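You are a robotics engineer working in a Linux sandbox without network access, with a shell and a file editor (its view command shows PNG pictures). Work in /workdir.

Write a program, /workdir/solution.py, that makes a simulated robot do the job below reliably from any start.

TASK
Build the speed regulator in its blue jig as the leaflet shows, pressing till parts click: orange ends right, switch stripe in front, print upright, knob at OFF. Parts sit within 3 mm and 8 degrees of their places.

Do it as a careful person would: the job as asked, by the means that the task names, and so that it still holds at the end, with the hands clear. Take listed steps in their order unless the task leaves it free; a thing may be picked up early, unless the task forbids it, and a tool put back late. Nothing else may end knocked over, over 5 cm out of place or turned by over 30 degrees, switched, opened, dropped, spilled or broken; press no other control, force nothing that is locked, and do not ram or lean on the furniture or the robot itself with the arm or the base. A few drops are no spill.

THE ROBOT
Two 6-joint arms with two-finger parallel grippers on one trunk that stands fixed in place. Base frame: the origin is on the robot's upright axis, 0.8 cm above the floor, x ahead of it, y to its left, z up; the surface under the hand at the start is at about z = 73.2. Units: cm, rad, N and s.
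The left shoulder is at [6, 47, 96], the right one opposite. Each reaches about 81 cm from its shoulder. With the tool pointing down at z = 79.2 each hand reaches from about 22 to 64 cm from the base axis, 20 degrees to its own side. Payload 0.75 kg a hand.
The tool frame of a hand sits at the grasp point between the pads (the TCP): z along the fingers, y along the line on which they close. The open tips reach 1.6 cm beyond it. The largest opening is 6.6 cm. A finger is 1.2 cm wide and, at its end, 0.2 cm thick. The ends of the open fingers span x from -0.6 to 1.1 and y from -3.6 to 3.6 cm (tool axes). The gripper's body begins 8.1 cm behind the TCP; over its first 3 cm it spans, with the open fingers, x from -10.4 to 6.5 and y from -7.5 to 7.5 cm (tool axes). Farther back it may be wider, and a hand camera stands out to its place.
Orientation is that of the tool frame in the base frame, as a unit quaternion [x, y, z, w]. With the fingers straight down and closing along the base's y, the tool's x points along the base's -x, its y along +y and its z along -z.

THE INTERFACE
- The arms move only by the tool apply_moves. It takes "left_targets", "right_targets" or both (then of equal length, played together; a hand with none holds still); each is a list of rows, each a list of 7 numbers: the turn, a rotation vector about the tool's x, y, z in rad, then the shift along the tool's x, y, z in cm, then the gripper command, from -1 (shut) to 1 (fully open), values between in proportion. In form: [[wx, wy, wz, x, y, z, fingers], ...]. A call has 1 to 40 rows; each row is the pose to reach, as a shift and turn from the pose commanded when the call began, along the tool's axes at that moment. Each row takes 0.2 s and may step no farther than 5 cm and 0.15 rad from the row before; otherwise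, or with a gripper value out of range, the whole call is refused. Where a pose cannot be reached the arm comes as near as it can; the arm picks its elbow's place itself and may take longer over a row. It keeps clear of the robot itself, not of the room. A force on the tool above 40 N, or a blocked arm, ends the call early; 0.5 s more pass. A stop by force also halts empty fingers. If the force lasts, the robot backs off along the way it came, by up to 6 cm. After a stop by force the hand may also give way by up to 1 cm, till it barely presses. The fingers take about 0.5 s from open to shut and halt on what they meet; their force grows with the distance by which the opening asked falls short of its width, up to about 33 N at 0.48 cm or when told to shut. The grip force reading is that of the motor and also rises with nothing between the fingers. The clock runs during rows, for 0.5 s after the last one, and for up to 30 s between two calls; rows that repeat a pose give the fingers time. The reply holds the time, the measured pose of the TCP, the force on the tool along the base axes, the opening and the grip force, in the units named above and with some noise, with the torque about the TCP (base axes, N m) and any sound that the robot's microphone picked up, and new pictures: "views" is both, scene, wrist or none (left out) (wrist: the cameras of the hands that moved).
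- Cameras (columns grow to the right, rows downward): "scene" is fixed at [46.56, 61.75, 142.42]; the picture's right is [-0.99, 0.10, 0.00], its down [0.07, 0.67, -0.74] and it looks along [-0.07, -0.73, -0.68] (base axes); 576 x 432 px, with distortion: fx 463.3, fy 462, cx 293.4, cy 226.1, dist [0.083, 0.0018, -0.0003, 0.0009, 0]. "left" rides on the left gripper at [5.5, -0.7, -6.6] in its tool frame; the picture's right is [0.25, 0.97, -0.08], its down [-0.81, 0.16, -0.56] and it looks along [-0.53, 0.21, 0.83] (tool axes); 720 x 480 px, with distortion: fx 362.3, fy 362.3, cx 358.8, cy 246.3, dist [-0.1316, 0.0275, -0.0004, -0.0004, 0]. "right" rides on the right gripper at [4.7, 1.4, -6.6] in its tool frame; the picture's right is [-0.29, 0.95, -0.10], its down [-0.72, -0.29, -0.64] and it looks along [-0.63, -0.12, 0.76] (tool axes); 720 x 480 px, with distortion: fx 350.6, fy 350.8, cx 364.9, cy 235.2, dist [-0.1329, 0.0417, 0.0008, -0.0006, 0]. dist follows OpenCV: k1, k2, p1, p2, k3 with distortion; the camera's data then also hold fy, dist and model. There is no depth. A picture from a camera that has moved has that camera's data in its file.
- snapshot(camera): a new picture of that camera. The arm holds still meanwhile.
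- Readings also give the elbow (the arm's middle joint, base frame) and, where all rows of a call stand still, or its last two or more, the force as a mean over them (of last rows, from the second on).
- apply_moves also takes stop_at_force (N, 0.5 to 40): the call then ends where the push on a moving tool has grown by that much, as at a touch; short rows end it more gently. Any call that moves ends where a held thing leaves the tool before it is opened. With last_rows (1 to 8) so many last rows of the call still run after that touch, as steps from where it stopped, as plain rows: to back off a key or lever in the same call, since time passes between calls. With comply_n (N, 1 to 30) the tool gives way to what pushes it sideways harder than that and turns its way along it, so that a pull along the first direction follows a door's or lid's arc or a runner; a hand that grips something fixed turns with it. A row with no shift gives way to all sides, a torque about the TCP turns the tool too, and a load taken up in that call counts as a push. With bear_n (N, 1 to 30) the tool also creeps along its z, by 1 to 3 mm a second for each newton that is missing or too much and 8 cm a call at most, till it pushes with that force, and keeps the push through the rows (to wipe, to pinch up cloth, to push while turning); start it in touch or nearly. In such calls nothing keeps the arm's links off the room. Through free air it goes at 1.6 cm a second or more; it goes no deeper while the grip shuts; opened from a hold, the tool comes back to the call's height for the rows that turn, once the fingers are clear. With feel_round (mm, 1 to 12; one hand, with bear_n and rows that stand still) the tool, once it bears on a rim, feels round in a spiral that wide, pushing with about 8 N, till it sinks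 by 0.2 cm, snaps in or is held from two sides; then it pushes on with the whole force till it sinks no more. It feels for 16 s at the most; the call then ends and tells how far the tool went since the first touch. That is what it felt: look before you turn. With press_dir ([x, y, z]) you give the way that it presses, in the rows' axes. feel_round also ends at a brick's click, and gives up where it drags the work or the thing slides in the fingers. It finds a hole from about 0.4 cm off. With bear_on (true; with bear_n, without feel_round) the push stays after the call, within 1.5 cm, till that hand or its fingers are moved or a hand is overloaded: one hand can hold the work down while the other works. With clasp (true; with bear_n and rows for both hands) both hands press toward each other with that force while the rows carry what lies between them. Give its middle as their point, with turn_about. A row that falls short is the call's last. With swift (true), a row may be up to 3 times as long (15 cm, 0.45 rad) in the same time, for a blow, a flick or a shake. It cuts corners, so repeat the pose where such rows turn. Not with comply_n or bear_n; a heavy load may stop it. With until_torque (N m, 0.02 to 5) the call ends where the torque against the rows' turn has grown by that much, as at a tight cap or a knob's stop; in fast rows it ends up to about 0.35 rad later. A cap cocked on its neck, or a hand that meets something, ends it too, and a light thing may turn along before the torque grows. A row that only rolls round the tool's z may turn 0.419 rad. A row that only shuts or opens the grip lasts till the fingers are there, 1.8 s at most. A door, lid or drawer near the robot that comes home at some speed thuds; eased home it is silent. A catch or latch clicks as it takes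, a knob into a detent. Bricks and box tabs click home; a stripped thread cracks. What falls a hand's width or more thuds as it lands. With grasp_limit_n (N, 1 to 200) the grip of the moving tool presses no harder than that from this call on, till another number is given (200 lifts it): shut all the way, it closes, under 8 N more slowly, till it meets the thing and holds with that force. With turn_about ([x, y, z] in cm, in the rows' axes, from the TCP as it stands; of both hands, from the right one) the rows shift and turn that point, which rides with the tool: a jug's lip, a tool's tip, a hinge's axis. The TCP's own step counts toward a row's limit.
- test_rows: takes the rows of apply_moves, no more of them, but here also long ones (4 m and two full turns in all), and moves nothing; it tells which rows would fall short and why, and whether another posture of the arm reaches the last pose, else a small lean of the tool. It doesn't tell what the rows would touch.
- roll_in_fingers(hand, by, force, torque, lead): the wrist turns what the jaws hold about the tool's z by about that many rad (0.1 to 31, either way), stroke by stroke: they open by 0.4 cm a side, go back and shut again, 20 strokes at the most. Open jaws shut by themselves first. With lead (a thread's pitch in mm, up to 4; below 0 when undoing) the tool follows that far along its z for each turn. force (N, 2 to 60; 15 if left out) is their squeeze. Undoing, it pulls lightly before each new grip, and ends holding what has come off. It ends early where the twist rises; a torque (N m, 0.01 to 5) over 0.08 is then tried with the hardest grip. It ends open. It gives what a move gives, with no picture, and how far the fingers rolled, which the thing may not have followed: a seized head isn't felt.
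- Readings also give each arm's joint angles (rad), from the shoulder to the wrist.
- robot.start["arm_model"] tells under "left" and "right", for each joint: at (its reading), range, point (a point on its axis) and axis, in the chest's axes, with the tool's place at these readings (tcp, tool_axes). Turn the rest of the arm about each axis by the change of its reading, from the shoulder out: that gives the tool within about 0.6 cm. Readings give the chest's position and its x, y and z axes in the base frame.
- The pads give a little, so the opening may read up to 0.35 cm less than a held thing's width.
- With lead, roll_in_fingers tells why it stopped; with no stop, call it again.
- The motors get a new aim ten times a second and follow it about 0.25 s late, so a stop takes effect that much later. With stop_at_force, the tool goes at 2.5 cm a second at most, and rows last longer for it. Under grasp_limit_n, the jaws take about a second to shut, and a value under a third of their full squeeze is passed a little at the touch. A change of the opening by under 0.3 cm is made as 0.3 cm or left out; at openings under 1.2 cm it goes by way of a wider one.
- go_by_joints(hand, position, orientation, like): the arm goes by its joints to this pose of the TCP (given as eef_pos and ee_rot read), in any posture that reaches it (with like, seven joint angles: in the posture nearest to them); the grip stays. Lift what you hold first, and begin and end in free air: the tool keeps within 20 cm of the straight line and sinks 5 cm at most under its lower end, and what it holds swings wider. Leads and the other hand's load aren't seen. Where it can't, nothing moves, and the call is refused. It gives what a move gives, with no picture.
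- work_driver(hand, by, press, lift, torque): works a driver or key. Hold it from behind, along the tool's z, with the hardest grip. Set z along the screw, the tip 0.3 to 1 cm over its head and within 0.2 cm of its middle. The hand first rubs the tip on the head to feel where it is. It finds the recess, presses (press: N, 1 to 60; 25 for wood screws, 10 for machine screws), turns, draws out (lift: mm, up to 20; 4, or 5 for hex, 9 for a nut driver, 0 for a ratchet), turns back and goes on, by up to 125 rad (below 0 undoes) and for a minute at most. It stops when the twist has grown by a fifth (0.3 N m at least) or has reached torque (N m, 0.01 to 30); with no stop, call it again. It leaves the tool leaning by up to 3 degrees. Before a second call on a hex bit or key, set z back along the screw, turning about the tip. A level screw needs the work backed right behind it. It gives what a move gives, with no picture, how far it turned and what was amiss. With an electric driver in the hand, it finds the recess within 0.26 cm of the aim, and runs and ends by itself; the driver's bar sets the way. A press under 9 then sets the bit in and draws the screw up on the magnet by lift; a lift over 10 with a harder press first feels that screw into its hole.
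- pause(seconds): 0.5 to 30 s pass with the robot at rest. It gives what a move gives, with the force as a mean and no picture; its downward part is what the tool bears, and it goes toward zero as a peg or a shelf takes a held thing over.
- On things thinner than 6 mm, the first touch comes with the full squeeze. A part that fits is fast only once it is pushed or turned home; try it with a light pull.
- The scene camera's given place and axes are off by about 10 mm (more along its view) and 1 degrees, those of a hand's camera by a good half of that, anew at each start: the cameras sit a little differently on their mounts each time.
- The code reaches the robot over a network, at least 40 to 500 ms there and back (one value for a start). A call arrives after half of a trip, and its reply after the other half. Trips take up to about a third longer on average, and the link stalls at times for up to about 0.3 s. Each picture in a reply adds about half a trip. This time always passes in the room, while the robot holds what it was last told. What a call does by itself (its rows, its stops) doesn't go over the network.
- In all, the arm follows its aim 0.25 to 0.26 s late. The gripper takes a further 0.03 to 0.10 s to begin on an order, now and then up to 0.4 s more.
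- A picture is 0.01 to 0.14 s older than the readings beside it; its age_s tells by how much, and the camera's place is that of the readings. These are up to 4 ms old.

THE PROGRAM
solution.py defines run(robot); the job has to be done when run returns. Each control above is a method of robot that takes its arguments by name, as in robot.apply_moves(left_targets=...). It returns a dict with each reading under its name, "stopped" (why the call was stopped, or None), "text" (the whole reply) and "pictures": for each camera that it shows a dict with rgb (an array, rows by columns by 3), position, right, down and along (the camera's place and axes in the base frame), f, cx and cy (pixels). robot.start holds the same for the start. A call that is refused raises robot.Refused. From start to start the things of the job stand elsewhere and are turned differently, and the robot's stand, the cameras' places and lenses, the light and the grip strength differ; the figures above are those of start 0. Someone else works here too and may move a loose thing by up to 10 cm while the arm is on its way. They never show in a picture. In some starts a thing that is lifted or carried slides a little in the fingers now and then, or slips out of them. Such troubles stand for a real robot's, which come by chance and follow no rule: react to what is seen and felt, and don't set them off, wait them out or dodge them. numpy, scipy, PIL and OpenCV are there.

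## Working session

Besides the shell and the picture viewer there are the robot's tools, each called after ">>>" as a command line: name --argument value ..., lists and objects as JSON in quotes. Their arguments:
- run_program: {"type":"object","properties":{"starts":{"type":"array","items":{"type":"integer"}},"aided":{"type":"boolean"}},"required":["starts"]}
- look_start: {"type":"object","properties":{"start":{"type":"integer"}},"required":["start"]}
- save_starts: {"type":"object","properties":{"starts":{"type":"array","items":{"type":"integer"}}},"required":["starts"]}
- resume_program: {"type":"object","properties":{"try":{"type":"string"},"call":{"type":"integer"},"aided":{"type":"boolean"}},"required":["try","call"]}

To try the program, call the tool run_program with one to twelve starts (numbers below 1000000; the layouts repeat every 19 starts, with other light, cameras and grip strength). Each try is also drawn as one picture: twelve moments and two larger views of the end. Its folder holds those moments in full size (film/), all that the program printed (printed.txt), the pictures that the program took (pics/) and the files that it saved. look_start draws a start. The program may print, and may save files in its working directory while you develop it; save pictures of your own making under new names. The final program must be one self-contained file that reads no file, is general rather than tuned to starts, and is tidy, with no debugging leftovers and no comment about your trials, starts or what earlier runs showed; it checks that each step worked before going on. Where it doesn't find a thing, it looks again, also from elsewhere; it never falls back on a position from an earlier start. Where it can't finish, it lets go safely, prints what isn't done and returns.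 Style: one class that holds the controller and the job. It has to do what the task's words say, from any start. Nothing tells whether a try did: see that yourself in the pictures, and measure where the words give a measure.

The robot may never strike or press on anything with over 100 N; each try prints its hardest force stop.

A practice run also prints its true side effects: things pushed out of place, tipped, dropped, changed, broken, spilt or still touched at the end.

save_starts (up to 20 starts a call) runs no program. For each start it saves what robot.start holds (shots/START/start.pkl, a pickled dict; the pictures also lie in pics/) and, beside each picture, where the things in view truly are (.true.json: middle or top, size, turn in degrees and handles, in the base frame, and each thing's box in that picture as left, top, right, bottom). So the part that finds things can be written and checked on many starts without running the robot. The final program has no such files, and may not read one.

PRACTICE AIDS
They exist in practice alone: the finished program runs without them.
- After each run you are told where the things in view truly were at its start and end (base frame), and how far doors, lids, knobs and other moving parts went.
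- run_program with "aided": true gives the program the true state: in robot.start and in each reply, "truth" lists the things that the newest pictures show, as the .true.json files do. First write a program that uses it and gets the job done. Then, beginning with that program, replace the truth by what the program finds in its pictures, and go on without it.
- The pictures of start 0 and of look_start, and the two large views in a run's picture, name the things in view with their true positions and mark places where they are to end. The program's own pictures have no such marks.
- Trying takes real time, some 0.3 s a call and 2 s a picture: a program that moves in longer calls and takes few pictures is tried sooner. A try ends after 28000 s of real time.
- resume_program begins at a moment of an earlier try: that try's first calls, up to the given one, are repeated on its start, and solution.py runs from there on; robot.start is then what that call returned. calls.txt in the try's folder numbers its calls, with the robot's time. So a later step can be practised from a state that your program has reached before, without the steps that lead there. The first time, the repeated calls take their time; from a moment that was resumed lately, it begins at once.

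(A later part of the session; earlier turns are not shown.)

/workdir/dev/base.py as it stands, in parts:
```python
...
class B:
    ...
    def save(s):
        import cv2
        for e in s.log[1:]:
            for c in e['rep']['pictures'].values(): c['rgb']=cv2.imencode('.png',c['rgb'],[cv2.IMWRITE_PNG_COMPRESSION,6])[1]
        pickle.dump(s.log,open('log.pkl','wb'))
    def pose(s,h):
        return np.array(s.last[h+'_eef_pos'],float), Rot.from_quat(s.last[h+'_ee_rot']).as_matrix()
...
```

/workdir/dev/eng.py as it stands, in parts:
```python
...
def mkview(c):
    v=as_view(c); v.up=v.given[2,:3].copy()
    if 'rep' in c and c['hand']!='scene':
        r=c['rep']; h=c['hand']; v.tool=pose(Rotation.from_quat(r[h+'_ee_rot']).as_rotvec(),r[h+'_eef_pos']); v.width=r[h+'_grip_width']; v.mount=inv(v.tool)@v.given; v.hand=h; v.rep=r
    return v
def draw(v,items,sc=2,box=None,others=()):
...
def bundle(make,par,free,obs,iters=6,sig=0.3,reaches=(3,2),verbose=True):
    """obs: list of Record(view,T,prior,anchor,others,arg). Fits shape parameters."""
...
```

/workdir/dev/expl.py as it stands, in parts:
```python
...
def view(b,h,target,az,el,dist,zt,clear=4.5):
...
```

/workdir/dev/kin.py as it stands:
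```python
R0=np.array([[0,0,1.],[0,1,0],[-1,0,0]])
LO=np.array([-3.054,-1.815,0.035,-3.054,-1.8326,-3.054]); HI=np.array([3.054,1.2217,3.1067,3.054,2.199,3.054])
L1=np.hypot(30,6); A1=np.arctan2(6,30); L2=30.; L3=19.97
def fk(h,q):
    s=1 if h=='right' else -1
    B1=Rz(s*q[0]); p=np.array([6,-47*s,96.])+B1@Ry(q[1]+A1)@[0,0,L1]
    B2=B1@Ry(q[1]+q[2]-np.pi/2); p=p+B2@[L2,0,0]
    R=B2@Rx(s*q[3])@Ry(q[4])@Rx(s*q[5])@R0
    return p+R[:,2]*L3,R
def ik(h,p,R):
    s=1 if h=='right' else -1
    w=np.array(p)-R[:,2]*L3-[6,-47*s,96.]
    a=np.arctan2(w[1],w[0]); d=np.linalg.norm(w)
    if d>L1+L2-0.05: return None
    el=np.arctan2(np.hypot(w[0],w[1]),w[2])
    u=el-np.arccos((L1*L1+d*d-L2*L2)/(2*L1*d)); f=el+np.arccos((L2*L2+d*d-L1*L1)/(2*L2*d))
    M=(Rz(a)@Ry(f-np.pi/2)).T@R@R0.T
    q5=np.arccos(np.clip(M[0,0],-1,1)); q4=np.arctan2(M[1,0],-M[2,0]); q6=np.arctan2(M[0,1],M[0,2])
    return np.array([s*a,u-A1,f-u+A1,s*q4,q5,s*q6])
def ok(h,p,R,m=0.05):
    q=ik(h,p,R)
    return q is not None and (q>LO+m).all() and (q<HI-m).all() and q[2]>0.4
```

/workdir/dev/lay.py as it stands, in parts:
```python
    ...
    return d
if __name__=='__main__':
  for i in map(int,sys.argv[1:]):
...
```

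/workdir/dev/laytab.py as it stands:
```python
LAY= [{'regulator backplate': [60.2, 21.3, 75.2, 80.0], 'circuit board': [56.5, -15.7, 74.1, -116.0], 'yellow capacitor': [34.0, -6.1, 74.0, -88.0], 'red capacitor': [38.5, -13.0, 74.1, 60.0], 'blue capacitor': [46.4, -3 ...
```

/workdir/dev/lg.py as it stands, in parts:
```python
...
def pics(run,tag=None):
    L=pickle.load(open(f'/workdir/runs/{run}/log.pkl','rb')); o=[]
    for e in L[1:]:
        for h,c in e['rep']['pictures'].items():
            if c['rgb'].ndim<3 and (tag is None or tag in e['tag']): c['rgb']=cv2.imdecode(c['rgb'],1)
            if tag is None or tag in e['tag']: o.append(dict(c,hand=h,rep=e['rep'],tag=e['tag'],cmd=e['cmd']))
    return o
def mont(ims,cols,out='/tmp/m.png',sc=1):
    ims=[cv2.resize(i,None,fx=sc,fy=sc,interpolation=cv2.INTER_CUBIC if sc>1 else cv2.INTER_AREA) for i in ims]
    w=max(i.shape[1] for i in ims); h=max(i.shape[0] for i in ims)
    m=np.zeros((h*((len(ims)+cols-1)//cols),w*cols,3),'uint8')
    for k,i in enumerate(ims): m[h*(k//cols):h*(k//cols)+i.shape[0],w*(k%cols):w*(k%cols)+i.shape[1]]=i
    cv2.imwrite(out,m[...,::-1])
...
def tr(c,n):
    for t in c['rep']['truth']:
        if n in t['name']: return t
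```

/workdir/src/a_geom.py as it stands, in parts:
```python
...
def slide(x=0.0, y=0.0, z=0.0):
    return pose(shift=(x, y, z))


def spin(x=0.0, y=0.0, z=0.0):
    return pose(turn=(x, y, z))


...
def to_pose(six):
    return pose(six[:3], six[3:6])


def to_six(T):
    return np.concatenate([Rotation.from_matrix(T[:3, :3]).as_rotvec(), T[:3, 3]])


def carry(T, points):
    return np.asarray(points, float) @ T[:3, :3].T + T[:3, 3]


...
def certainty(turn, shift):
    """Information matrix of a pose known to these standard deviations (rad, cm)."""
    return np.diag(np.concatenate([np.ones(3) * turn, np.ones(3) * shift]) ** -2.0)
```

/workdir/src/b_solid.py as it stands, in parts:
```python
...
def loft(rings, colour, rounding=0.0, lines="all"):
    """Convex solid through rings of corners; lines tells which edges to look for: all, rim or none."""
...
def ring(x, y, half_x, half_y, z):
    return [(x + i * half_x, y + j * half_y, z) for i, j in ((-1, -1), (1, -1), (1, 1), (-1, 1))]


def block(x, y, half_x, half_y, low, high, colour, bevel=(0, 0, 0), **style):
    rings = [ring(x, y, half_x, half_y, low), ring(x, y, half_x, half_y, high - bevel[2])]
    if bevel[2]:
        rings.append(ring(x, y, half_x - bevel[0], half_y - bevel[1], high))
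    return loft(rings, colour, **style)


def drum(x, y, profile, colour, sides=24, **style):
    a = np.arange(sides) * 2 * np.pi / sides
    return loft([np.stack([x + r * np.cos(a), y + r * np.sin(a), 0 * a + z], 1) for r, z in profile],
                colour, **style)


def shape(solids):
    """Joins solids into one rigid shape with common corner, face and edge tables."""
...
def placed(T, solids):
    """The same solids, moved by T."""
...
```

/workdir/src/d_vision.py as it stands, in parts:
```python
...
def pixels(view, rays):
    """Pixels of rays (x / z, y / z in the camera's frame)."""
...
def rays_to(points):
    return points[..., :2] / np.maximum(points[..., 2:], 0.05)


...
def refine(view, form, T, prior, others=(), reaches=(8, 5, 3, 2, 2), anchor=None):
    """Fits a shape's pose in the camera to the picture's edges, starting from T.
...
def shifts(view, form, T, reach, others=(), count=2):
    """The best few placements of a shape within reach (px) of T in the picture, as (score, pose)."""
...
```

View /tmp/m.png

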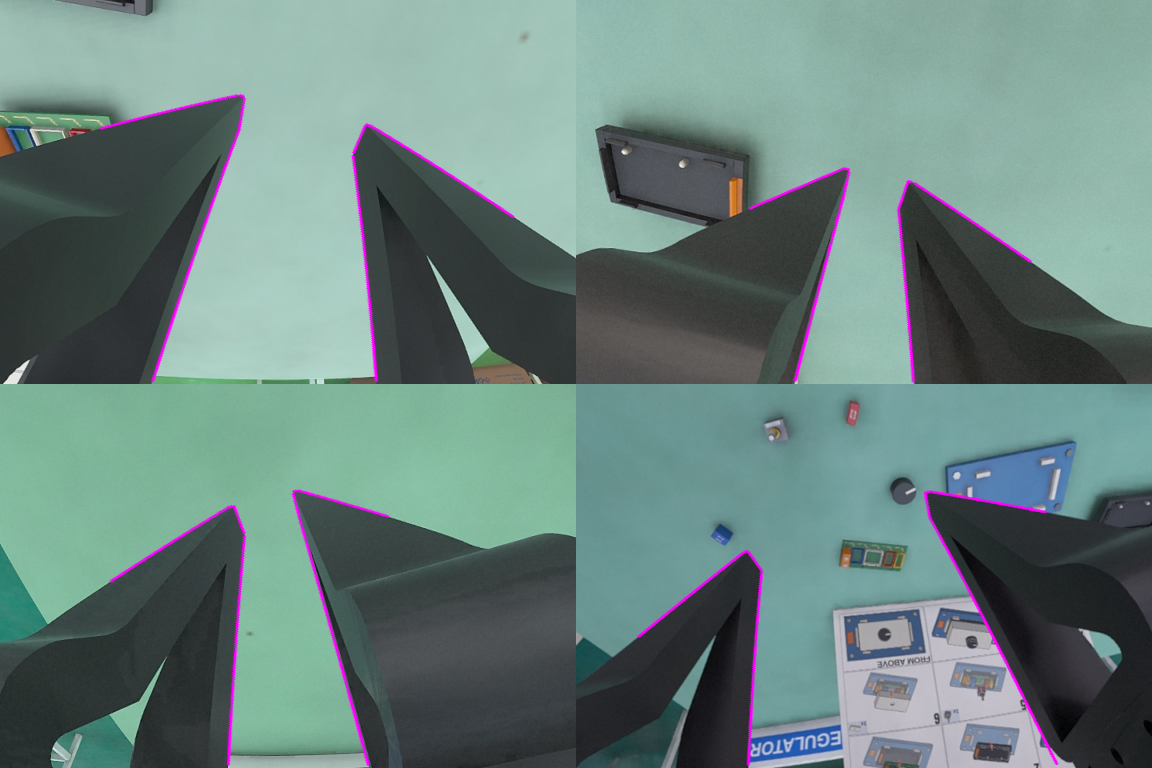

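```bash
cd /workdir/dev; cat > mod.py <<'EOF'
from eng import *
DARK=(58,58,66); ORANGE=(235,130,65); WHITE=(225,225,225); JIGB=(60,115,185); GREEN=(65,140,85); GREY=(130,135,155); BRASS=(170,140,55); STEEL=(160,175,170)
COL=dict(yellow=(225,195,55),red=(195,60,70),blue=(45,95,195))
def fingers(w):
    S=[]
    for s in(-1,1):
        def rg(z):
            k=(1.6-z)/4; y=w/2+0.01
            return [(.82+k*.8,s*(y+k*.389),z),(.82+k*.8,s*(y+.16+k*1.747),z),(-.187-k*1.422,s*(y+.16+k*1.747),z),(-.187-k*1.422,s*(y+k*.389),z)]
        S.append(loft([rg(-6),rg(1.6)],(45,45,45),lines='rim'))
        S.append(block(0,s*(w/2+3.6),1.8,1.9,-7,-3.0,(45,45,45),lines='none'))
    return shape(S)
def calib(v):
    prior=certainty(0.006,0.4); form=fingers(v.width); T0=inv(v.mount)
    C=sorted([c for dz in np.arange(-1.5,1.51,.3) for c in shifts(v,form,slide(z=dz)@T0,60,count=1)],key=lambda c:-c[0])[:2]
    return max([refine(v,form,T,prior,reaches=(14,8,5,3,2),anchor=T0) for _,T in C],key=lambda f:f.score)
def jig(p):
    S=[block(0,0,p.hx,p.hy,-p.th,0,JIGB,rounding=p.r),block(p.ox,0,p.ohx,p.ohy,0,.02,ORANGE)]
    for i in(-1,1):
        S.append(block(i*p.ex,0,p.t,p.ehy,0,p.h,WHITE,(p.b,0,p.bh)))
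        for j in(-1,1):
            S.append(block(i*p.sx,j*p.sy,p.shx,p.t,0,p.h,WHITE,(0,p.b,p.bh)))
            S+=placed(slide(i*p.bx,j*p.by)@spin(z=p.ba),[drum(0,0,[(p.br,0),(p.br,p.bz)],STEEL,6,lines='none')])
    return shape(S)
def back(p):
    S=[block(0,0,p.hx,p.hy,0,p.fl,DARK,lines='rim')]
    for i in(-1,1):
        S.append(block(i*(p.hx+p.ix)/2,0,(p.hx-p.ix)/2,p.hy,p.fl,p.h,DARK))
        S.append(block(0,i*(p.hy+p.iy)/2,p.ix,(p.hy-p.iy)/2,p.fl,p.h,DARK))
        S.append(block(i*p.ex,0,p.et,p.ehy,p.h,p.th,ORANGE if i>0 else DARK,(.08,0,.15)))
        for j in(-1,1): S.append(block(i*p.sx,j*p.sy,p.shx,p.st,p.h,p.th,DARK,(0,.06,.15)))
    S.append(block(p.ox,0,p.ohx,p.ehy,p.h,p.h+.02,ORANGE))
    for x in(p.p1,p.p2): S.append(drum(x,p.py,[(p.pr,p.fl),(p.pr,p.ph-.12),(p.pr/2,p.ph)],WHITE,12,lines='rim'))
    return shape(S)
def board(p):
    S=[block(0,0,p.hx,p.hy,0,p.th,GREEN),block(p.tx,p.ty,p.thx,p.thy,p.th,p.tz,ORANGE,rounding=p.tr)]
    for j in(-1,1): S.append(drum(p.tx,p.ty+j*.55,[(.3,p.tz),(.3,p.tz+.12)],STEEL,6,lines='none'))
    for x,hx,c in((p.xy,.35,COL['yellow']),(p.xr,.45,COL['red']),(p.xs,1.,WHITE),(p.xb,.55,COL['blue'])):
        for i in(-1,1):
            S.append(block(x+i*(hx+p.gap+p.t),p.y,p.t,1+p.gap+2*p.t,p.th,p.h,c,(p.b,0,p.bh)))
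            S.append(block(x,p.y+i*(1+p.gap+p.t),hx+p.gap,p.t,p.th,p.h,c,(0,p.b,p.bh)))
    return shape(S)
def cover(p):
    return shape([block(0,0,p.hx,p.hy,0,p.h,WHITE),drum(p.x,p.y,[(p.r,p.h),(p.r,p.h+.005)],(40,45,45),20)])
def cap(c): return lambda p: shape([block(0,0,p.hx,p.hy,0,p.h,COL[c],rounding=p.r)])
def switch(p):
    return shape([block(0,0,p.hx,p.hx,0,p.h,GREY,rounding=p.r),block(0,p.sy,p.shx,p.shy,p.h,p.h+p.st,WHITE),drum(0,0,[(p.br,p.h),(p.br,p.bz)],BRASS,16),drum(0,0,[(p.sr,p.bz),(p.sr,p.sz-p.c),(p.sr-p.cr,p.sz)],STEEL,16,lines='rim')])
def knob(p):
    return shape([drum(0,0,[(p.r,0),(p.r,p.h-p.c),(p.r-p.c,p.h)],DARK,48),block(p.x,0,p.hx,p.hy,p.h,p.h+.02,WHITE)])
M={'jig':(jig,dict(hx=8.,hy=4.5,th=.8,r=.1,ox=6.9,ohx=.6,ohy=1.2,ex=5.5,t=.25,ehy=2.,h=.7,b=.12,bh=.15,sx=3.8,sy=3.1,shx=.8,bx=7.1,by=3.6,br=.45,bz=.25,ba=0.)),
'backplate':(back,dict(hx=5.2,hy=2.8,fl=.4,h=1.,ix=4.55,iy=2.25,ex=4.7,et=.14,ehy=1.6,th=1.5,sx=3.6,sy=2.36,shx=.7,st=.1,ox=5.,ohx=.17,p1=-3.,p2=1.2,py=1.7,pr=.2,ph=1.)),
'board':(board,dict(hx=4.45,hy=2.15,th=.2,tx=3.8,ty=0.,thx=.55,thy=1.2,tz=1.7,tr=.1,xy=-3.75,xr=-2.35,xs=0.,xb=2.25,y=0.,gap=.08,t=.08,h=.65,b=.05,bh=.08)),
'cover':(cover,dict(hx=5.2,hy=2.8,h=2.4,x=0.,y=0.,r=.6)),
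'yellow':(cap('yellow'),dict(hx=.35,hy=1.,h=1.5,r=.08)),'red':(cap('red'),dict(hx=.45,hy=1.,h=1.7,r=.08)),'blue':(cap('blue'),dict(hx=.55,hy=1.,h=1.9,r=.08)),
'switch':(switch,dict(hx=1.,h=1.5,r=.08,sy=-.72,shx=.75,shy=.2,st=.02,br=.48,bz=2.,sr=.3,sz=4.,c=.15,cr=.1)),
'knob':(knob,dict(r=1.4,h=1.7,c=.06,x=-.8,hx=.58,hy=.14))}
import os
if os.path.exists('par.json'):
    for k,p in json.load(open('par.json')).items(): M[k][1].update(p)
def savepar(): json.dump({k:v[1] for k,v in M.items()},open('par.json','w'))
exec(open('laytab.py').read())
RUNS=['005_start1','005_start2','005_start16','005_start9','005_start12']
def handeye(run):
    f=f'he_{run}.npy'
    if not os.path.exists(f):
        F=[calib(mkview(c)) for c in pics(run)[::6] if c['rep'][c['hand']+'_grip_width']>6]; np.save(f,max(F,key=lambda f:f.score).T)
    return np.load(f)
def getobs(name,init=False):
    obs=[]; form=M[name][0](Record(**M[name][1])); f=f'pose_{name}.pkl'
    old=pickle.load(open(f,'rb')) if os.path.exists(f) and not init else None
    for run in RUNS:
        F=handeye(run); L=LAY[int(run.split('start')[1])%19]
        for c in pics(run,name):
            v=mkview(c); t=tr(c,name)
            if name=='jig': j=L['jig']; W=slide(j[0],j[1],j[2]+.3)@spin(z=np.radians(j[3]))
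            elif t: W=slide(*t['centre'][:2],t['foot_top_z'][0])@spin(z=np.radians(t['yaw']))
            else: continue
            T0=F@inv(v.tool)@W; oth=[(fingers(v.width),F)]; prior=certainty(.08,1.5)
            if old: T=old[len(obs)]
            else:
                C=sorted([c for dz in (-1,-.5,0,.5,1) for a in (-.05,0,.05) for c in shifts(v,form,slide(z=dz)@T0@spin(z=a),70,oth,count=1)],key=lambda c:-c[0])[:3]
                T=max([refine(v,form,T,prior,oth,reaches=(14,8,5,3,2)[(name in('yellow','red','blue','switch')):],anchor=T0) for _,T in C],key=lambda f:f.score).T
            obs.append(Record(view=v,T=T,prior=prior,anchor=T0,others=oth,run=run,W=W,F=F))
    return obs
def saveobs(name,obs): pickle.dump([o.T for o in obs],open(f'pose_{name}.pkl','wb'))
def show(name,obs,idx,size=500):
    form=M[name][0](Record(**M[name][1])); return [draw(obs[k].view,[(form,obs[k].T)],size,others=obs[k].others) for k in idx]
EOF
cat > t.py <<'EOF'
from mod import *
ims=[]
for n in ['jig','backplate','board']:
    obs=getobs(n,True); saveobs(n,obs); ims+=show(n,obs,[0,4,7])
mont(ims,3)
EOF
time python3 t.py
```

```text
real	0m46.013s
user	0m41.450s
sys	0m4.526s
```

View /tmp/m.png

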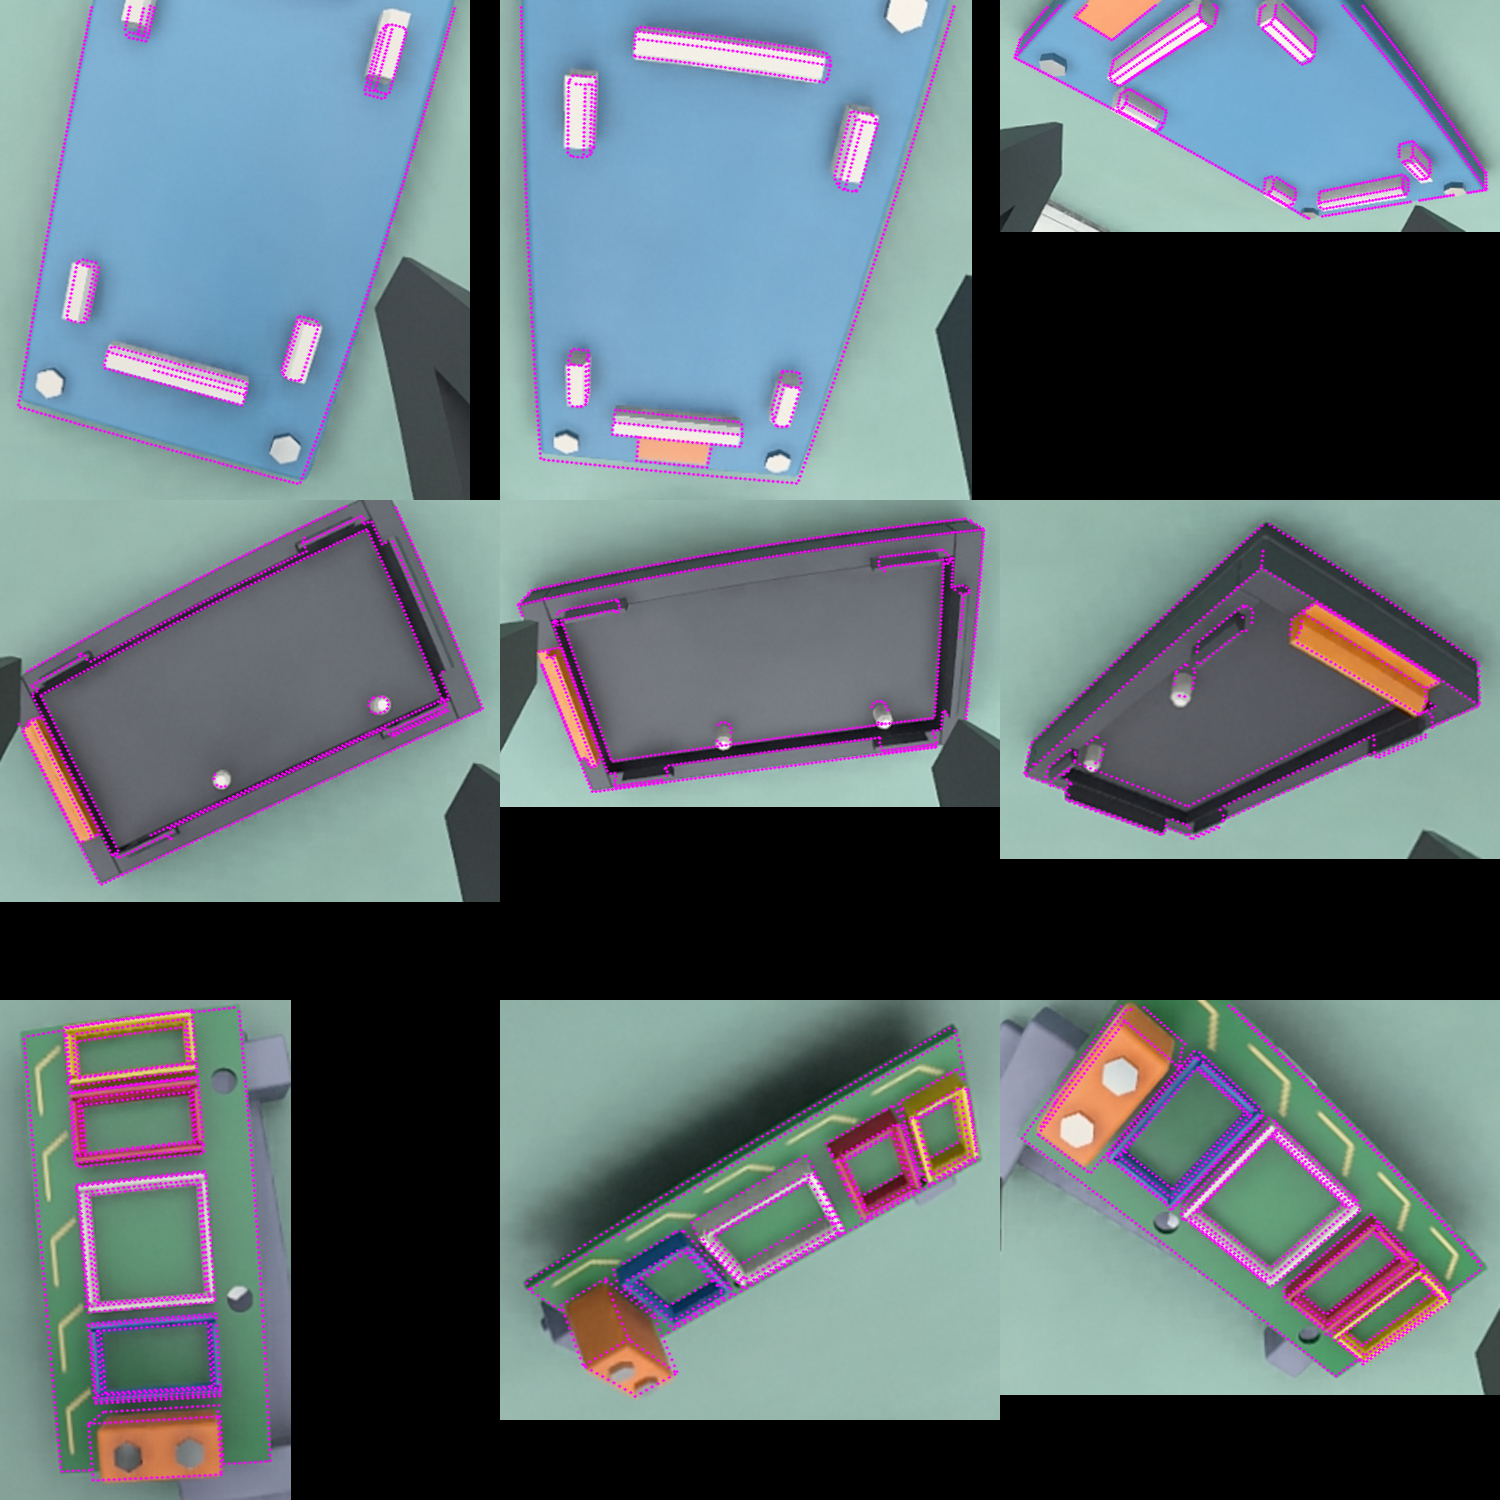

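```bash
cd /workdir/dev; export OMP_NUM_THREADS=1 OPENBLAS_NUM_THREADS=1; cat > t.py <<'EOF'
from mod import *
FIX={'jig':['ex','bx','by','br','bz','ba'],'backplate':['hx'],'board':['hx'],'cover':['hx'],'yellow':['hy'],'red':['hy'],'blue':['hy'],'switch':['hx'],'knob':['r']}
ims=[]
for n in FIX:
    obs=getobs(n); print(n)
    free=[k for k in M[n][1] if k not in FIX[n]]
    bundle(M[n][0],M[n][1],free,obs,iters=5,reaches=(8,) if n in('jig','board','cover') else (5,),verbose=False)
    bundle(M[n][0],M[n][1],free,obs,iters=4,reaches=(4,),verbose=False)
    bundle(M[n][0],M[n][1],free,obs,iters=5,reaches=(3,2),sig=.1)
    saveobs(n,obs); savepar(); ims+=show(n,obs,[4],420)
mont(ims,3)
EOF
time python3 t.py
```

```text
jig
hx=7.916(0.003) hy=4.552(0.003) th=1.001(0.006) r=0.196(0.009) ox=6.930(0.003) ohx=0.602(0.002) ohy=1.203(0.003) t=0.298(0.001) ehy=1.986(0.002) h=0.691(0.002) b=0.001(0.002) bh=0.493(0.099) sx=3.959(0.001) sy=3.126(0.002) shx=0.798(0.001)
scores [0.77 0.73 0.75 0.63 0.8  0.8  0.81 0.77 0.75 0.86 0.85 0.74 0.77 0.69 0.85 0.87 0.83 0.77 0.78 0.84]
backplate
hy=2.798(0.002) fl=0.561(0.007) h=1.043(0.006) ix=4.586(0.002) iy=2.280(0.002) ex=4.721(0.002) et=0.148(0.002) ehy=1.613(0.002) th=1.473(0.006) sx=3.410(0.002) sy=2.332(0.001) shx=0.702(0.002) st=0.121(0.001) ox=5.059(0.007) ohx=0.124(0.007) p1=-3.002(0.003) p2=1.204(0.003) py=1.730(0.002) pr=0.196(0.001) ph=1.277(0.007)
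scores [0.78 0.83 0.88 0.83 0.87 0.77 0.67 0.8  0.81 0.75 0.59 0.66 0.7  0.81 0.71 0.72 0.71 0.79]
board
hy=2.150(0.004) th=0.199(0.013) tx=3.798(0.005) ty=0.003(0.004) thx=0.499(0.004) thy=1.097(0.004) tz=1.787(0.014) tr=0.085(0.015) xy=-3.701(0.004) xr=-2.296(0.004) xs=0.001(0.004) xb=2.200(0.004) y=0.001(0.003) gap=0.039(0.001) t=0.081(0.001) h=0.588(0.013) b=-0.210(0.100) bh=0.389(0.005)
scores [0.75 0.77 0.69 0.68 0.7  0.72 0.8  0.78 0.86]
cover
hy=2.803(0.003) h=2.359(0.011) x=0.001(0.005) y=0.001(0.003) r=0.607(0.001)
scores [0.96 0.82 0.81 0.82 0.83 0.8  0.77 0.84 0.8  0.82]
yellow
hx=0.347(0.005) h=1.514(0.021) r=0.048(0.029)
scores [0.69 0.87 0.65 0.87 0.95 0.91 0.82 0.86 0.8  0.82 0.94]
red
hx=0.448(0.004) h=1.721(0.017) r=0.081(0.025)
scores [0.88 0.84 0.88 0.8  0.92 0.95 0.95 0.93 0.88 0.92 0.96 0.98]
blue
hx=0.552(0.005) h=1.913(0.017) r=0.078(0.035)
scores [0.53 0.88 0.83 0.87 0.55 0.91 0.9  0.8  0.87 0.94]
switch
h=1.634(0.008) r=0.168(0.013) sy=-0.763(0.003) shx=0.687(0.003) shy=0.181(0.002) st=0.023(0.004) br=0.493(0.002) bz=2.198(0.009) sr=0.284(0.002) sz=4.003(0.019) c=0.176(0.038) cr=0.060(0.010)
scores [0.6  0.69 0.59 0.68 0.62 0.76 0.63 0.71 0.62 0.72 0.61 0.55 0.55 0.64 0.63 0.63 0.6  0.66 0.62 0.65 0.63 0.47 0.67 0.57 0.65 0.61 0.61 0.63 0.65 0.67 0.65]
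knob
h=1.700(0.005) c=0.001(0.001) x=-0.826(0.003) hx=0.627(0.003) hy=0.147(0.002)
scores [0.96 0.89 0.91 0.86 0.9  0.91 0.89 0.85 0.91 0.87 0.95 0.85 0.92 0.87 0.93 0.89 0.91 0.9  0.71 0.89 0.95 0.85 0.77 0.78 0.78 0.82]
real	1m20.410s
user	1m14.496s
sys	0m4.577s
```

View /tmp/m.png

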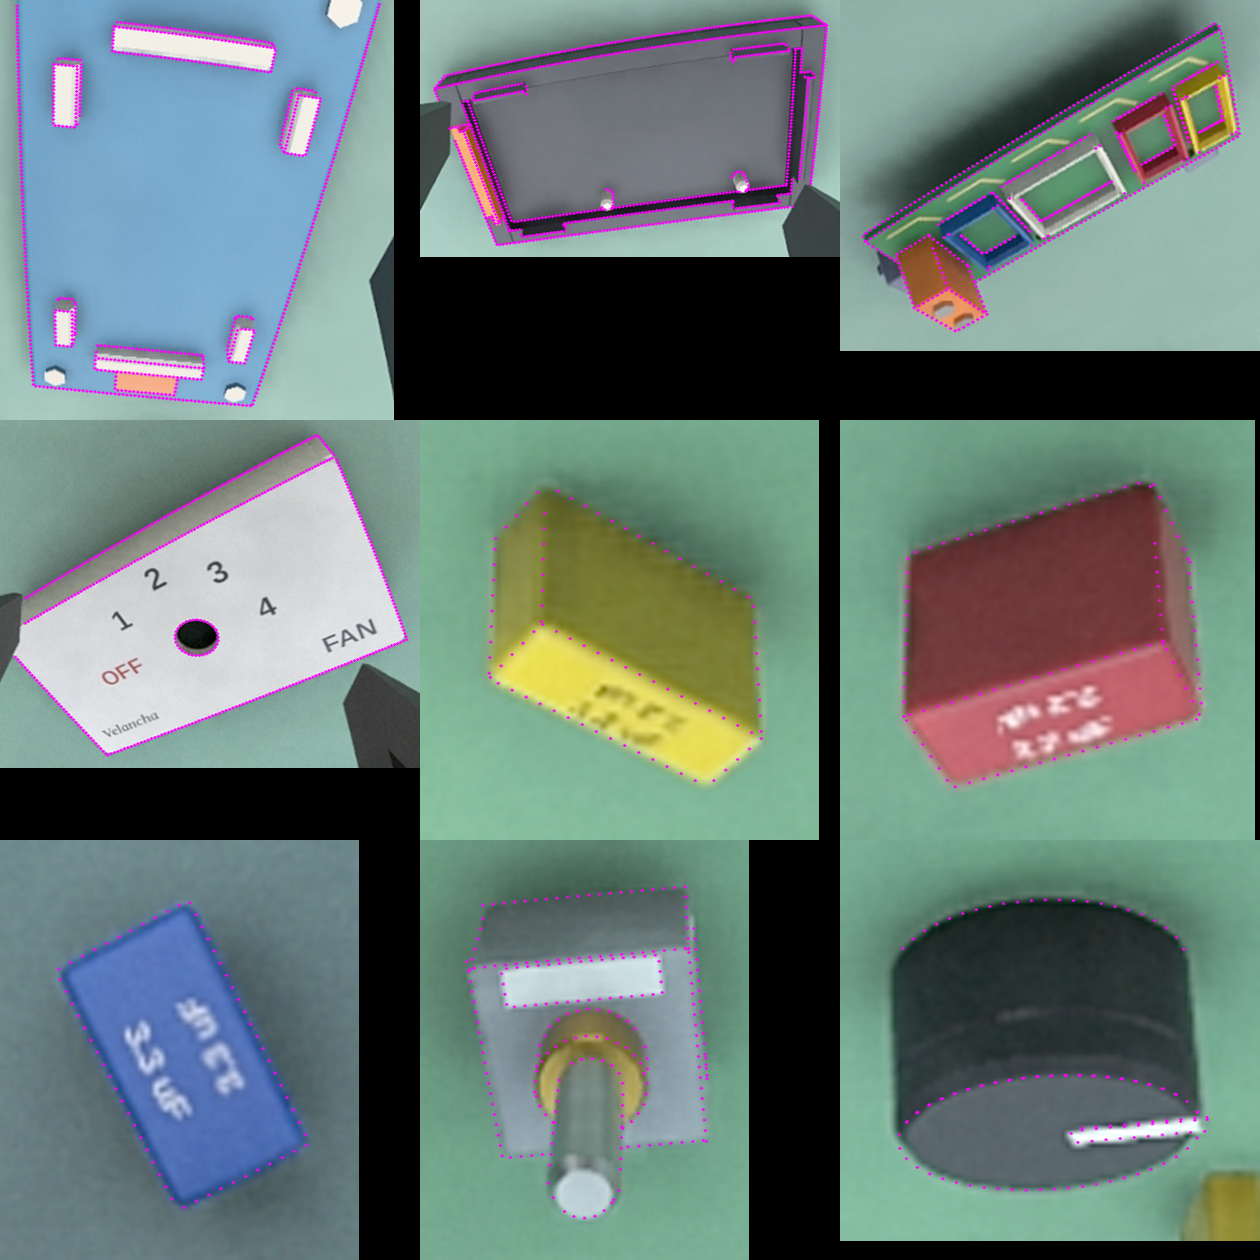

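```bash
cd /workdir/dev; export OMP_NUM_THREADS=1 OPENBLAS_NUM_THREADS=1; python3 - <<'EOF'
s=open('../src/b_solid.py').read()
a=s.index('def block'); b=s.index('def drum')
s=s[:a]+'''def block(x, y, half_x, half_y, low, high, colour, bevel=(0, 0, 0), **style):
    """A box; bevel cuts (x, y) off its top on the side that the sign names, down to that depth."""
    cut_x, cut_y, depth = bevel
    rings = [ring(x, y, half_x, half_y, low), ring(x, y, half_x, half_y, high - depth)]
    if depth:
        rings.append(ring(x - cut_x / 2, y - cut_y / 2, half_x - abs(cut_x) / 2, half_y - abs(cut_y) / 2, high))
    return loft(rings, colour, **style)


'''+s[b:]
open('../src/b_solid.py','w').write(s)
s=open('mod.py').read()
s=s.replace("WHITE,(p.b,0,p.bh)","WHITE,(-i*p.b,0,p.bh)").replace("WHITE,(0,p.b,p.bh)","WHITE,(0,-j*p.b,p.bh)").replace("c,(p.b,0,p.bh)","c,(-i*p.b,0,p.bh)").replace("c,(0,p.b,p.bh)","c,(0,-i*p.b,p.bh)").replace("(.08,0,.15)","(i*p.eb,0,p.bh)").replace("(0,.06,.15)","(0,j*p.sb,p.bh)").replace("pr=.2,ph=1.","pr=.2,ph=1.,eb=.15,sb=.15,bh=.2")
s=s.replace("STEEL,6,lines='none')])\n    return shape(S)\ndef back","STEEL,6,lines='none')])\n    return shape(S)\ndef back")
s=s.replace("    for j in(-1,1): S.append(drum(p.tx","    for x in(-3,1.2): S.append(drum(x,p.py,[(p.pr,p.th),(p.pr,p.th+.002)],(50,60,60),12))\n    for j in(-1,1): S.append(drum(p.tx").replace("b=.05,bh=.08","b=.05,bh=.08,py=1.73,pr=.28")
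open('mod.py','w').write(s)
import json
p=json.load(open('par.json')); p['jig'].update(hx=8,hy=4.6,ex=5.56,sy=3.16,sx=4,ox=7,b=.2,bh=.25); p['board'].update(b=.08,bh=.12,h=.6); json.dump(p,open('par.json','w'))
EOF
cat > t.py <<'EOF'
from mod import *
FIX={'jig':['hx','bx','by','br','bz','ba'],'backplate':['hx'],'board':['hx']}
ims=[]
for n in FIX:
    obs=getobs(n); print(n)
    free=[k for k in M[n][1] if k not in FIX[n]]
    for o in obs: o.T=refine(o.view,M[n][0](Record(**M[n][1])),o.T,o.prior,o.others).T
    bundle(M[n][0],M[n][1],free,obs,iters=8,reaches=(3,2),sig=.1)
    saveobs(n,obs); savepar()
def zoom(o,P,w=55,sc=4.5,g=.6):
    uv=pixels(o.view,rays_to(carry(o.T,P))); im=cv2.getRectSubPix(o.view.rgb,(2*w,2*w),(round(uv[0])+.5,round(uv[1])+.5))[::-1,::-1]
    return cv2.resize((255*(im/255)**g).astype('uint8'),None,fx=sc,fy=sc,interpolation=cv2.INTER_CUBIC)
B=getobs('backplate'); J=getobs('jig'); D=getobs('board')
for o in B+D: print(inv(o.T)[:3,3].round(0),end='')
mont([zoom(B[5],[3.6,-1.4,1]),zoom(D[1],[-3,0,.5],g=.8),zoom(B[7],[4,1.5,1])],3)
EOF
time python3 t.py
```

```text
jig
hy=4.601(0.002) th=1.018(0.006) r=0.204(0.009) ox=7.005(0.003) ohx=0.609(0.002) ohy=1.216(0.003) ex=5.554(0.002) t=0.306(0.001) ehy=2.008(0.002) h=0.694(0.002) b=0.150(0.002) bh=0.232(0.003) sx=4.002(0.002) sy=3.155(0.002) shx=0.807(0.001)
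scores [0.82 0.8  0.81 0.72 0.87 0.86 0.88 0.88 0.83 0.93 0.91 0.83 0.82 0.78 0.91 0.92 0.89 0.84 0.84 0.9 ]
backplate
hy=2.796(0.002) fl=0.579(0.007) h=1.044(0.006) ix=4.582(0.003) iy=2.278(0.002) ex=4.721(0.002) et=0.143(0.002) ehy=1.611(0.002) th=1.560(0.006) sx=3.411(0.002) sy=2.374(0.002) shx=0.699(0.002) st=0.097(0.002) ox=5.056(0.009) ohx=0.127(0.009) p1=-3.006(0.003) p2=1.203(0.003) py=1.729(0.002) pr=0.195(0.001) ph=1.278(0.007) eb=0.137(0.004) sb=0.268(0.009) bh=0.269(0.006)
scores [0.8  0.82 0.92 0.82 0.85 0.83 0.7  0.83 0.83 0.75 0.63 0.72 0.75 0.8  0.73 0.72 0.76 0.81]
board
hy=2.152(0.003) th=0.204(0.012) tx=3.801(0.004) ty=0.002(0.004) thx=0.499(0.004) thy=1.097(0.004) tz=1.786(0.014) tr=0.081(0.014) xy=-3.698(0.003) xr=-2.299(0.003) xs=0.002(0.003) xb=2.200(0.003) y=0.002(0.003) gap=0.038(0.001) t=0.085(0.001) h=0.603(0.012) b=0.072(0.002) bh=0.145(0.009) py=1.720(0.004) pr=0.259(0.002)
scores [0.75 0.74 0.62 0.72 0.69 0.74 0.75 0.72 0.8 ]
[-0.  1. 15.][-5.  4. 12.][-12.  -8.   9.][-6. -3. 13.][-0. -6. 13.][14. -7. 10.][ 6. -4. 13.][13.  8. 10.][ 6.  3. 12.][ 1. -0. 14.][ 6. -4. 12.][15.  6.  8.][ 7.  3. 12.][ 1.  6. 11.][-11.   7.   9.][-5.  4. 12.][-12.  -6.   8.][-6. -3. 11.][ 1.  1. 14.][-4.  4. 11.][-11.  -5.   8.][-5. -2. 12.][ -1. -14.   9.][-1. -6. 12.][10. -6.  9.][ 5. -4. 12.][ 6.  2. 12.]
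real	0m16.565s
user	0m15.646s
sys	0m0.603s
```

View /tmp/m.png

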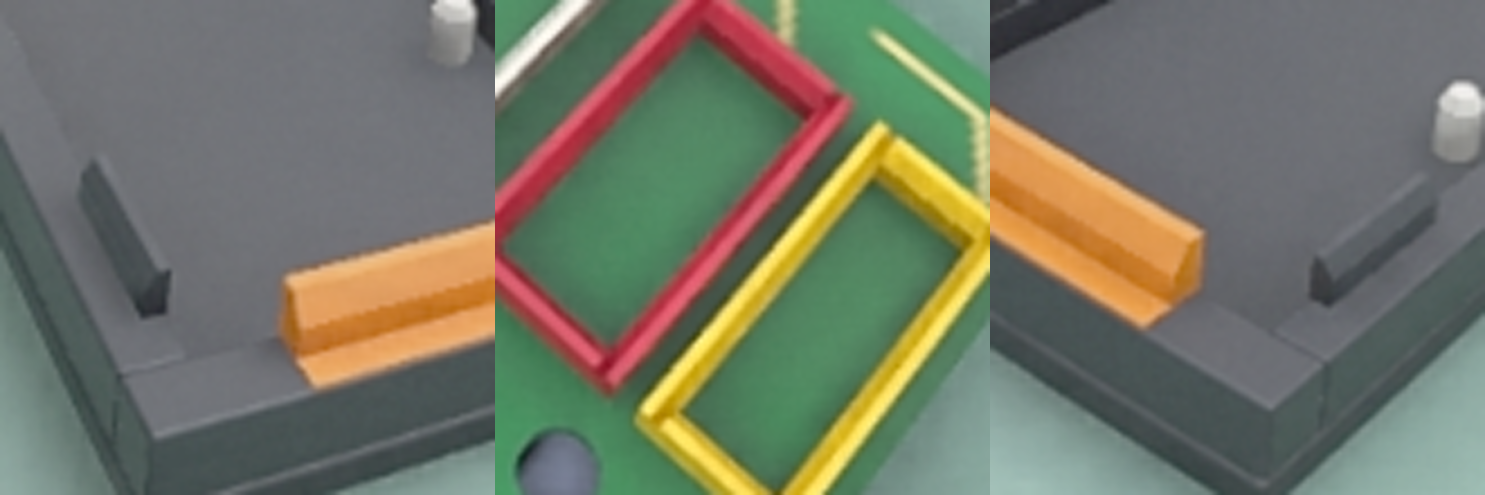

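```bash
cd /workdir/dev; export OMP_NUM_THREADS=1 OPENBLAS_NUM_THREADS=1; cat > t.py <<'EOF'
from mod import *
M['backplate'][1].update(sb=.12); savepar()
D={r:[] for r in RUNS}
for n in M:
    for o in getobs(n):
        f=refine(o.view,M[n][0](Record(**M[n][1])),o.T,certainty(.1,2),o.others,reaches=(3,2,2))
        v=o.view
        if f.score>.55: D[o.run].append(dict(name=n,T=f.T,info=f.info,W=o.W,F=o.F,tool=v.tool,q=np.delete(v.rep[v.hand+'_joint angles'],2),hand=v.hand,t=v.rep['time_s'],force=v.rep[v.hand+'_force'],tq=v.rep[v.hand+'_wrist_torque']))
for r in RUNS:
    L=pickle.load(open(f'/workdir/runs/{r}/log.pkl','rb'))
    for d in D[r]:
        k=[i for i,e in enumerate(L) if e['rep'].get('time_s')==d['t']][0]
        d['qprev']=np.delete(L[k-1]['rep'][d['hand']+'_joint angles'],2); d['cmd']=L[k]['cmd'][d['hand']]
pickle.dump(D,open('kin.pkl','wb'))
EOF
python3 t.py; cat > kinfit.py <<'EOF'
from eng import *
from scipy.optimize import least_squares
exec(open('base.py').read()); exec(open('kin.py').read())
D=pickle.load(open('kin.pkl','rb'))
def chain(h,q):
    s=1 if h=='right' else -1
    T=slide(6,-47*s,96); fr=[]
    for pre,ax,a in [(np.eye(4),(0,0,s),q[0]),(np.eye(4),(0,1,0),q[1]),(slide(6,0,30),(0,1,0),q[2]-np.pi/2),(slide(30),(s,0,0),q[3]),(np.eye(4),(0,1,0),q[4]),(np.eye(4),(s,0,0),q[5])]:
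        T=T@pre@pose(np.array(ax)*a); fr.append((T[:3,3],T[:3,:3]@ax))
    return T@slide(19.97)@spin(y=np.pi/2),fr
def grav(h,q):
    T,fr=chain(h,q); ms=[(1,(fr[1][0]*.33+fr[2][0]*.67),.79),(2,fr[2][0]*.65+fr[3][0]*.35,.32),(3,fr[2][0]*.17+fr[3][0]*.83,.41),(4,carry(T,[0,0,-15.3]),.115),(5,carry(T,[-1,0,-9]),.6)]
    return np.array([sum(m*9.81*-np.cross(fr[i][1],c-fr[i][0])[2]/100 for k,c,m in ms if k>=i) for i in range(6)])
def fit(obs,terms,verbose=True):
    h=obs[0]['hand']; names=sorted({o['name'] for o in obs})
    for o in obs:
        o['qq']=ik(h,o['tool'][:3,3],o['tool'][:3,:3]); o['g']=grav(h,o['qq']); o['e']=ik(h,*o['cmd'])-o['qq']
        o['L']=np.linalg.cholesky(np.linalg.inv(np.linalg.inv(o['info']+certainty(1,10))*2+np.linalg.inv(certainty(.002,.03)))).T
    sig={'off':.04,'grav':np.array([.01,.01,.02,.05,.05,.05]),'sgn':.01,'dir':.01,'err':.5,'base':np.array([.01]*3+[.3]*3),'he':np.array([.004]*3+[.05]*3),'tool':np.array([.04]*3+[.3]*3),'scale':.02,'sin':.02,'cos':.02}
    def res(x,raw=False):
        P={t:x[6*i:6*i+6]*sig[t] for i,t in enumerate(terms)}; y=x[6*len(terms):].reshape(-1,6); r=[]; z=np.zeros(6)
        for o in obs:
            q=o['qq']; G=lambda k:P.get(k,z)
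            dq=G('off')+G('grav')*o['g']+G('sgn')*np.tanh(o['g']/.02)+G('dir')*np.sign(o['q']-o['qprev'])+G('err')*o['e']+G('scale')*q+G('sin')*np.sin(q)+G('cos')*np.cos(q)
            S=slide(6,47 if h=='left' else -47,96)
            tool=S@to_pose(G('base'))@inv(S)@chain(h,q+dq)[0]@to_pose(G('he'))@to_pose(G('tool'))
            k=names.index(o['name']); W=o['W']@to_pose(y[k]*([.001,.001,.05,1.5,1.5,.3] if o['name']=='jig' else [.003,.003,.006,.03,.03,.03]))
            e=to_six(inv(o['T'])@o['F']@inv(tool)@W); r.append(e if raw else o['L']@e)
        return np.array(r) if raw else np.concatenate(r+[x])
    r=least_squares(res,np.zeros(6*(len(terms)+len(names))),loss='soft_l1',f_scale=2,max_nfev=12); E=res(r.x,True)
    print(terms,'cost %.0f/%d'%(r.cost,3*len(obs)),'rms deg %.2f cm %.3f'%(np.sqrt((E[:,:3]**2).mean())*57.3,np.sqrt((E[:,3:]**2).mean())))
    if verbose:
        for i,t in enumerate(terms): print('    ',t,r.x[6*i:6*i+6]*sig[t])
if __name__=='__main__':
  for r in ['005_start1','005_start2']:
    print(r)
    for t in [[],['off'],['tool'],['off','grav','he'],['off','grav','tool'],['off','grav','he','sgn'],['off','grav','he','dir'],['off','grav','he','base'],['off','grav','he','scale']]: fit(D[r],t,False)
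    fit(D[r],['off','grav','tool','sgn','dir','base','scale'])
EOF
time python3 kinfit.py
```

```text
005_start1
[] cost 2476/84 rms deg 0.90 cm 0.537
['off'] cost 113/84 rms deg 0.18 cm 0.033
['tool'] cost 2264/84 rms deg 1.12 cm 0.462
['off', 'grav', 'he'] cost 83/84 rms deg 0.14 cm 0.026
['off', 'grav', 'tool'] cost 119/84 rms deg 0.23 cm 0.041
['off', 'grav', 'he', 'sgn'] cost 82/84 rms deg 0.14 cm 0.026
['off', 'grav', 'he', 'dir'] cost 119/84 rms deg 0.25 cm 0.039
['off', 'grav', 'he', 'base'] cost 46/84 rms deg 0.14 cm 0.027
['off', 'grav', 'he', 'scale'] cost 113/84 rms deg 0.26 cm 0.034
['off', 'grav', 'tool', 'sgn', 'dir', 'base', 'scale'] cost 61/84 rms deg 0.17 cm 0.028
     off [ 0.018  0.007 -0.009 -0.053  0.022 -0.007]
     grav [-0.     0.    -0.002 -0.002  0.005 -0.   ]
     tool [ 0.003  0.     0.007  0.015 -0.005 -0.05 ]
     sgn [-0.     0.    -0.001 -0.     0.    -0.   ]
     dir [-0.    -0.    -0.    -0.    -0.    -0.001]
     base [ 0.002 -0.001 -0.001  0.217 -0.142  0.063]
     scale [-0.003 -0.002  0.002  0.     0.003 -0.001]
005_start2
[] cost 2922/87 rms deg 0.82 cm 0.643
['off'] cost 64/87 rms deg 0.10 cm 0.023
['tool'] cost 2729/87 rms deg 1.05 cm 0.577
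['off', 'grav', 'he'] cost 49/87 rms deg 0.10 cm 0.021
['off', 'grav', 'tool'] cost 49/87 rms deg 0.10 cm 0.021
['off', 'grav', 'he', 'sgn'] cost 48/87 rms deg 0.10 cm 0.021
['off', 'grav', 'he', 'dir'] cost 48/87 rms deg 0.10 cm 0.021
['off', 'grav', 'he', 'base'] cost 22/87 rms deg 0.08 cm 0.016
['off', 'grav', 'he', 'scale'] cost 43/87 rms deg 0.10 cm 0.018
['off', 'grav', 'tool', 'sgn', 'dir', 'base', 'scale'] cost 81/87 rms deg 0.18 cm 0.033
     off [-0.026 -0.001 -0.003  0.074  0.011 -0.008]
     grav [ 0.     0.001 -0.002  0.001 -0.001  0.   ]
     tool [ 0.002 -0.002  0.008  0.035  0.021 -0.002]
     sgn [-0.    -0.    -0.    -0.     0.001  0.   ]
     dir [ 0.    -0.    -0.001  0.001 -0.001  0.   ]
     base [-0.002  0.001  0.002  0.101  0.12   0.004]
     scale [-0.005 -0.001  0.002  0.001  0.001 -0.   ]
real	0m59.320s
user	0m58.593s
sys	0m0.064s
```

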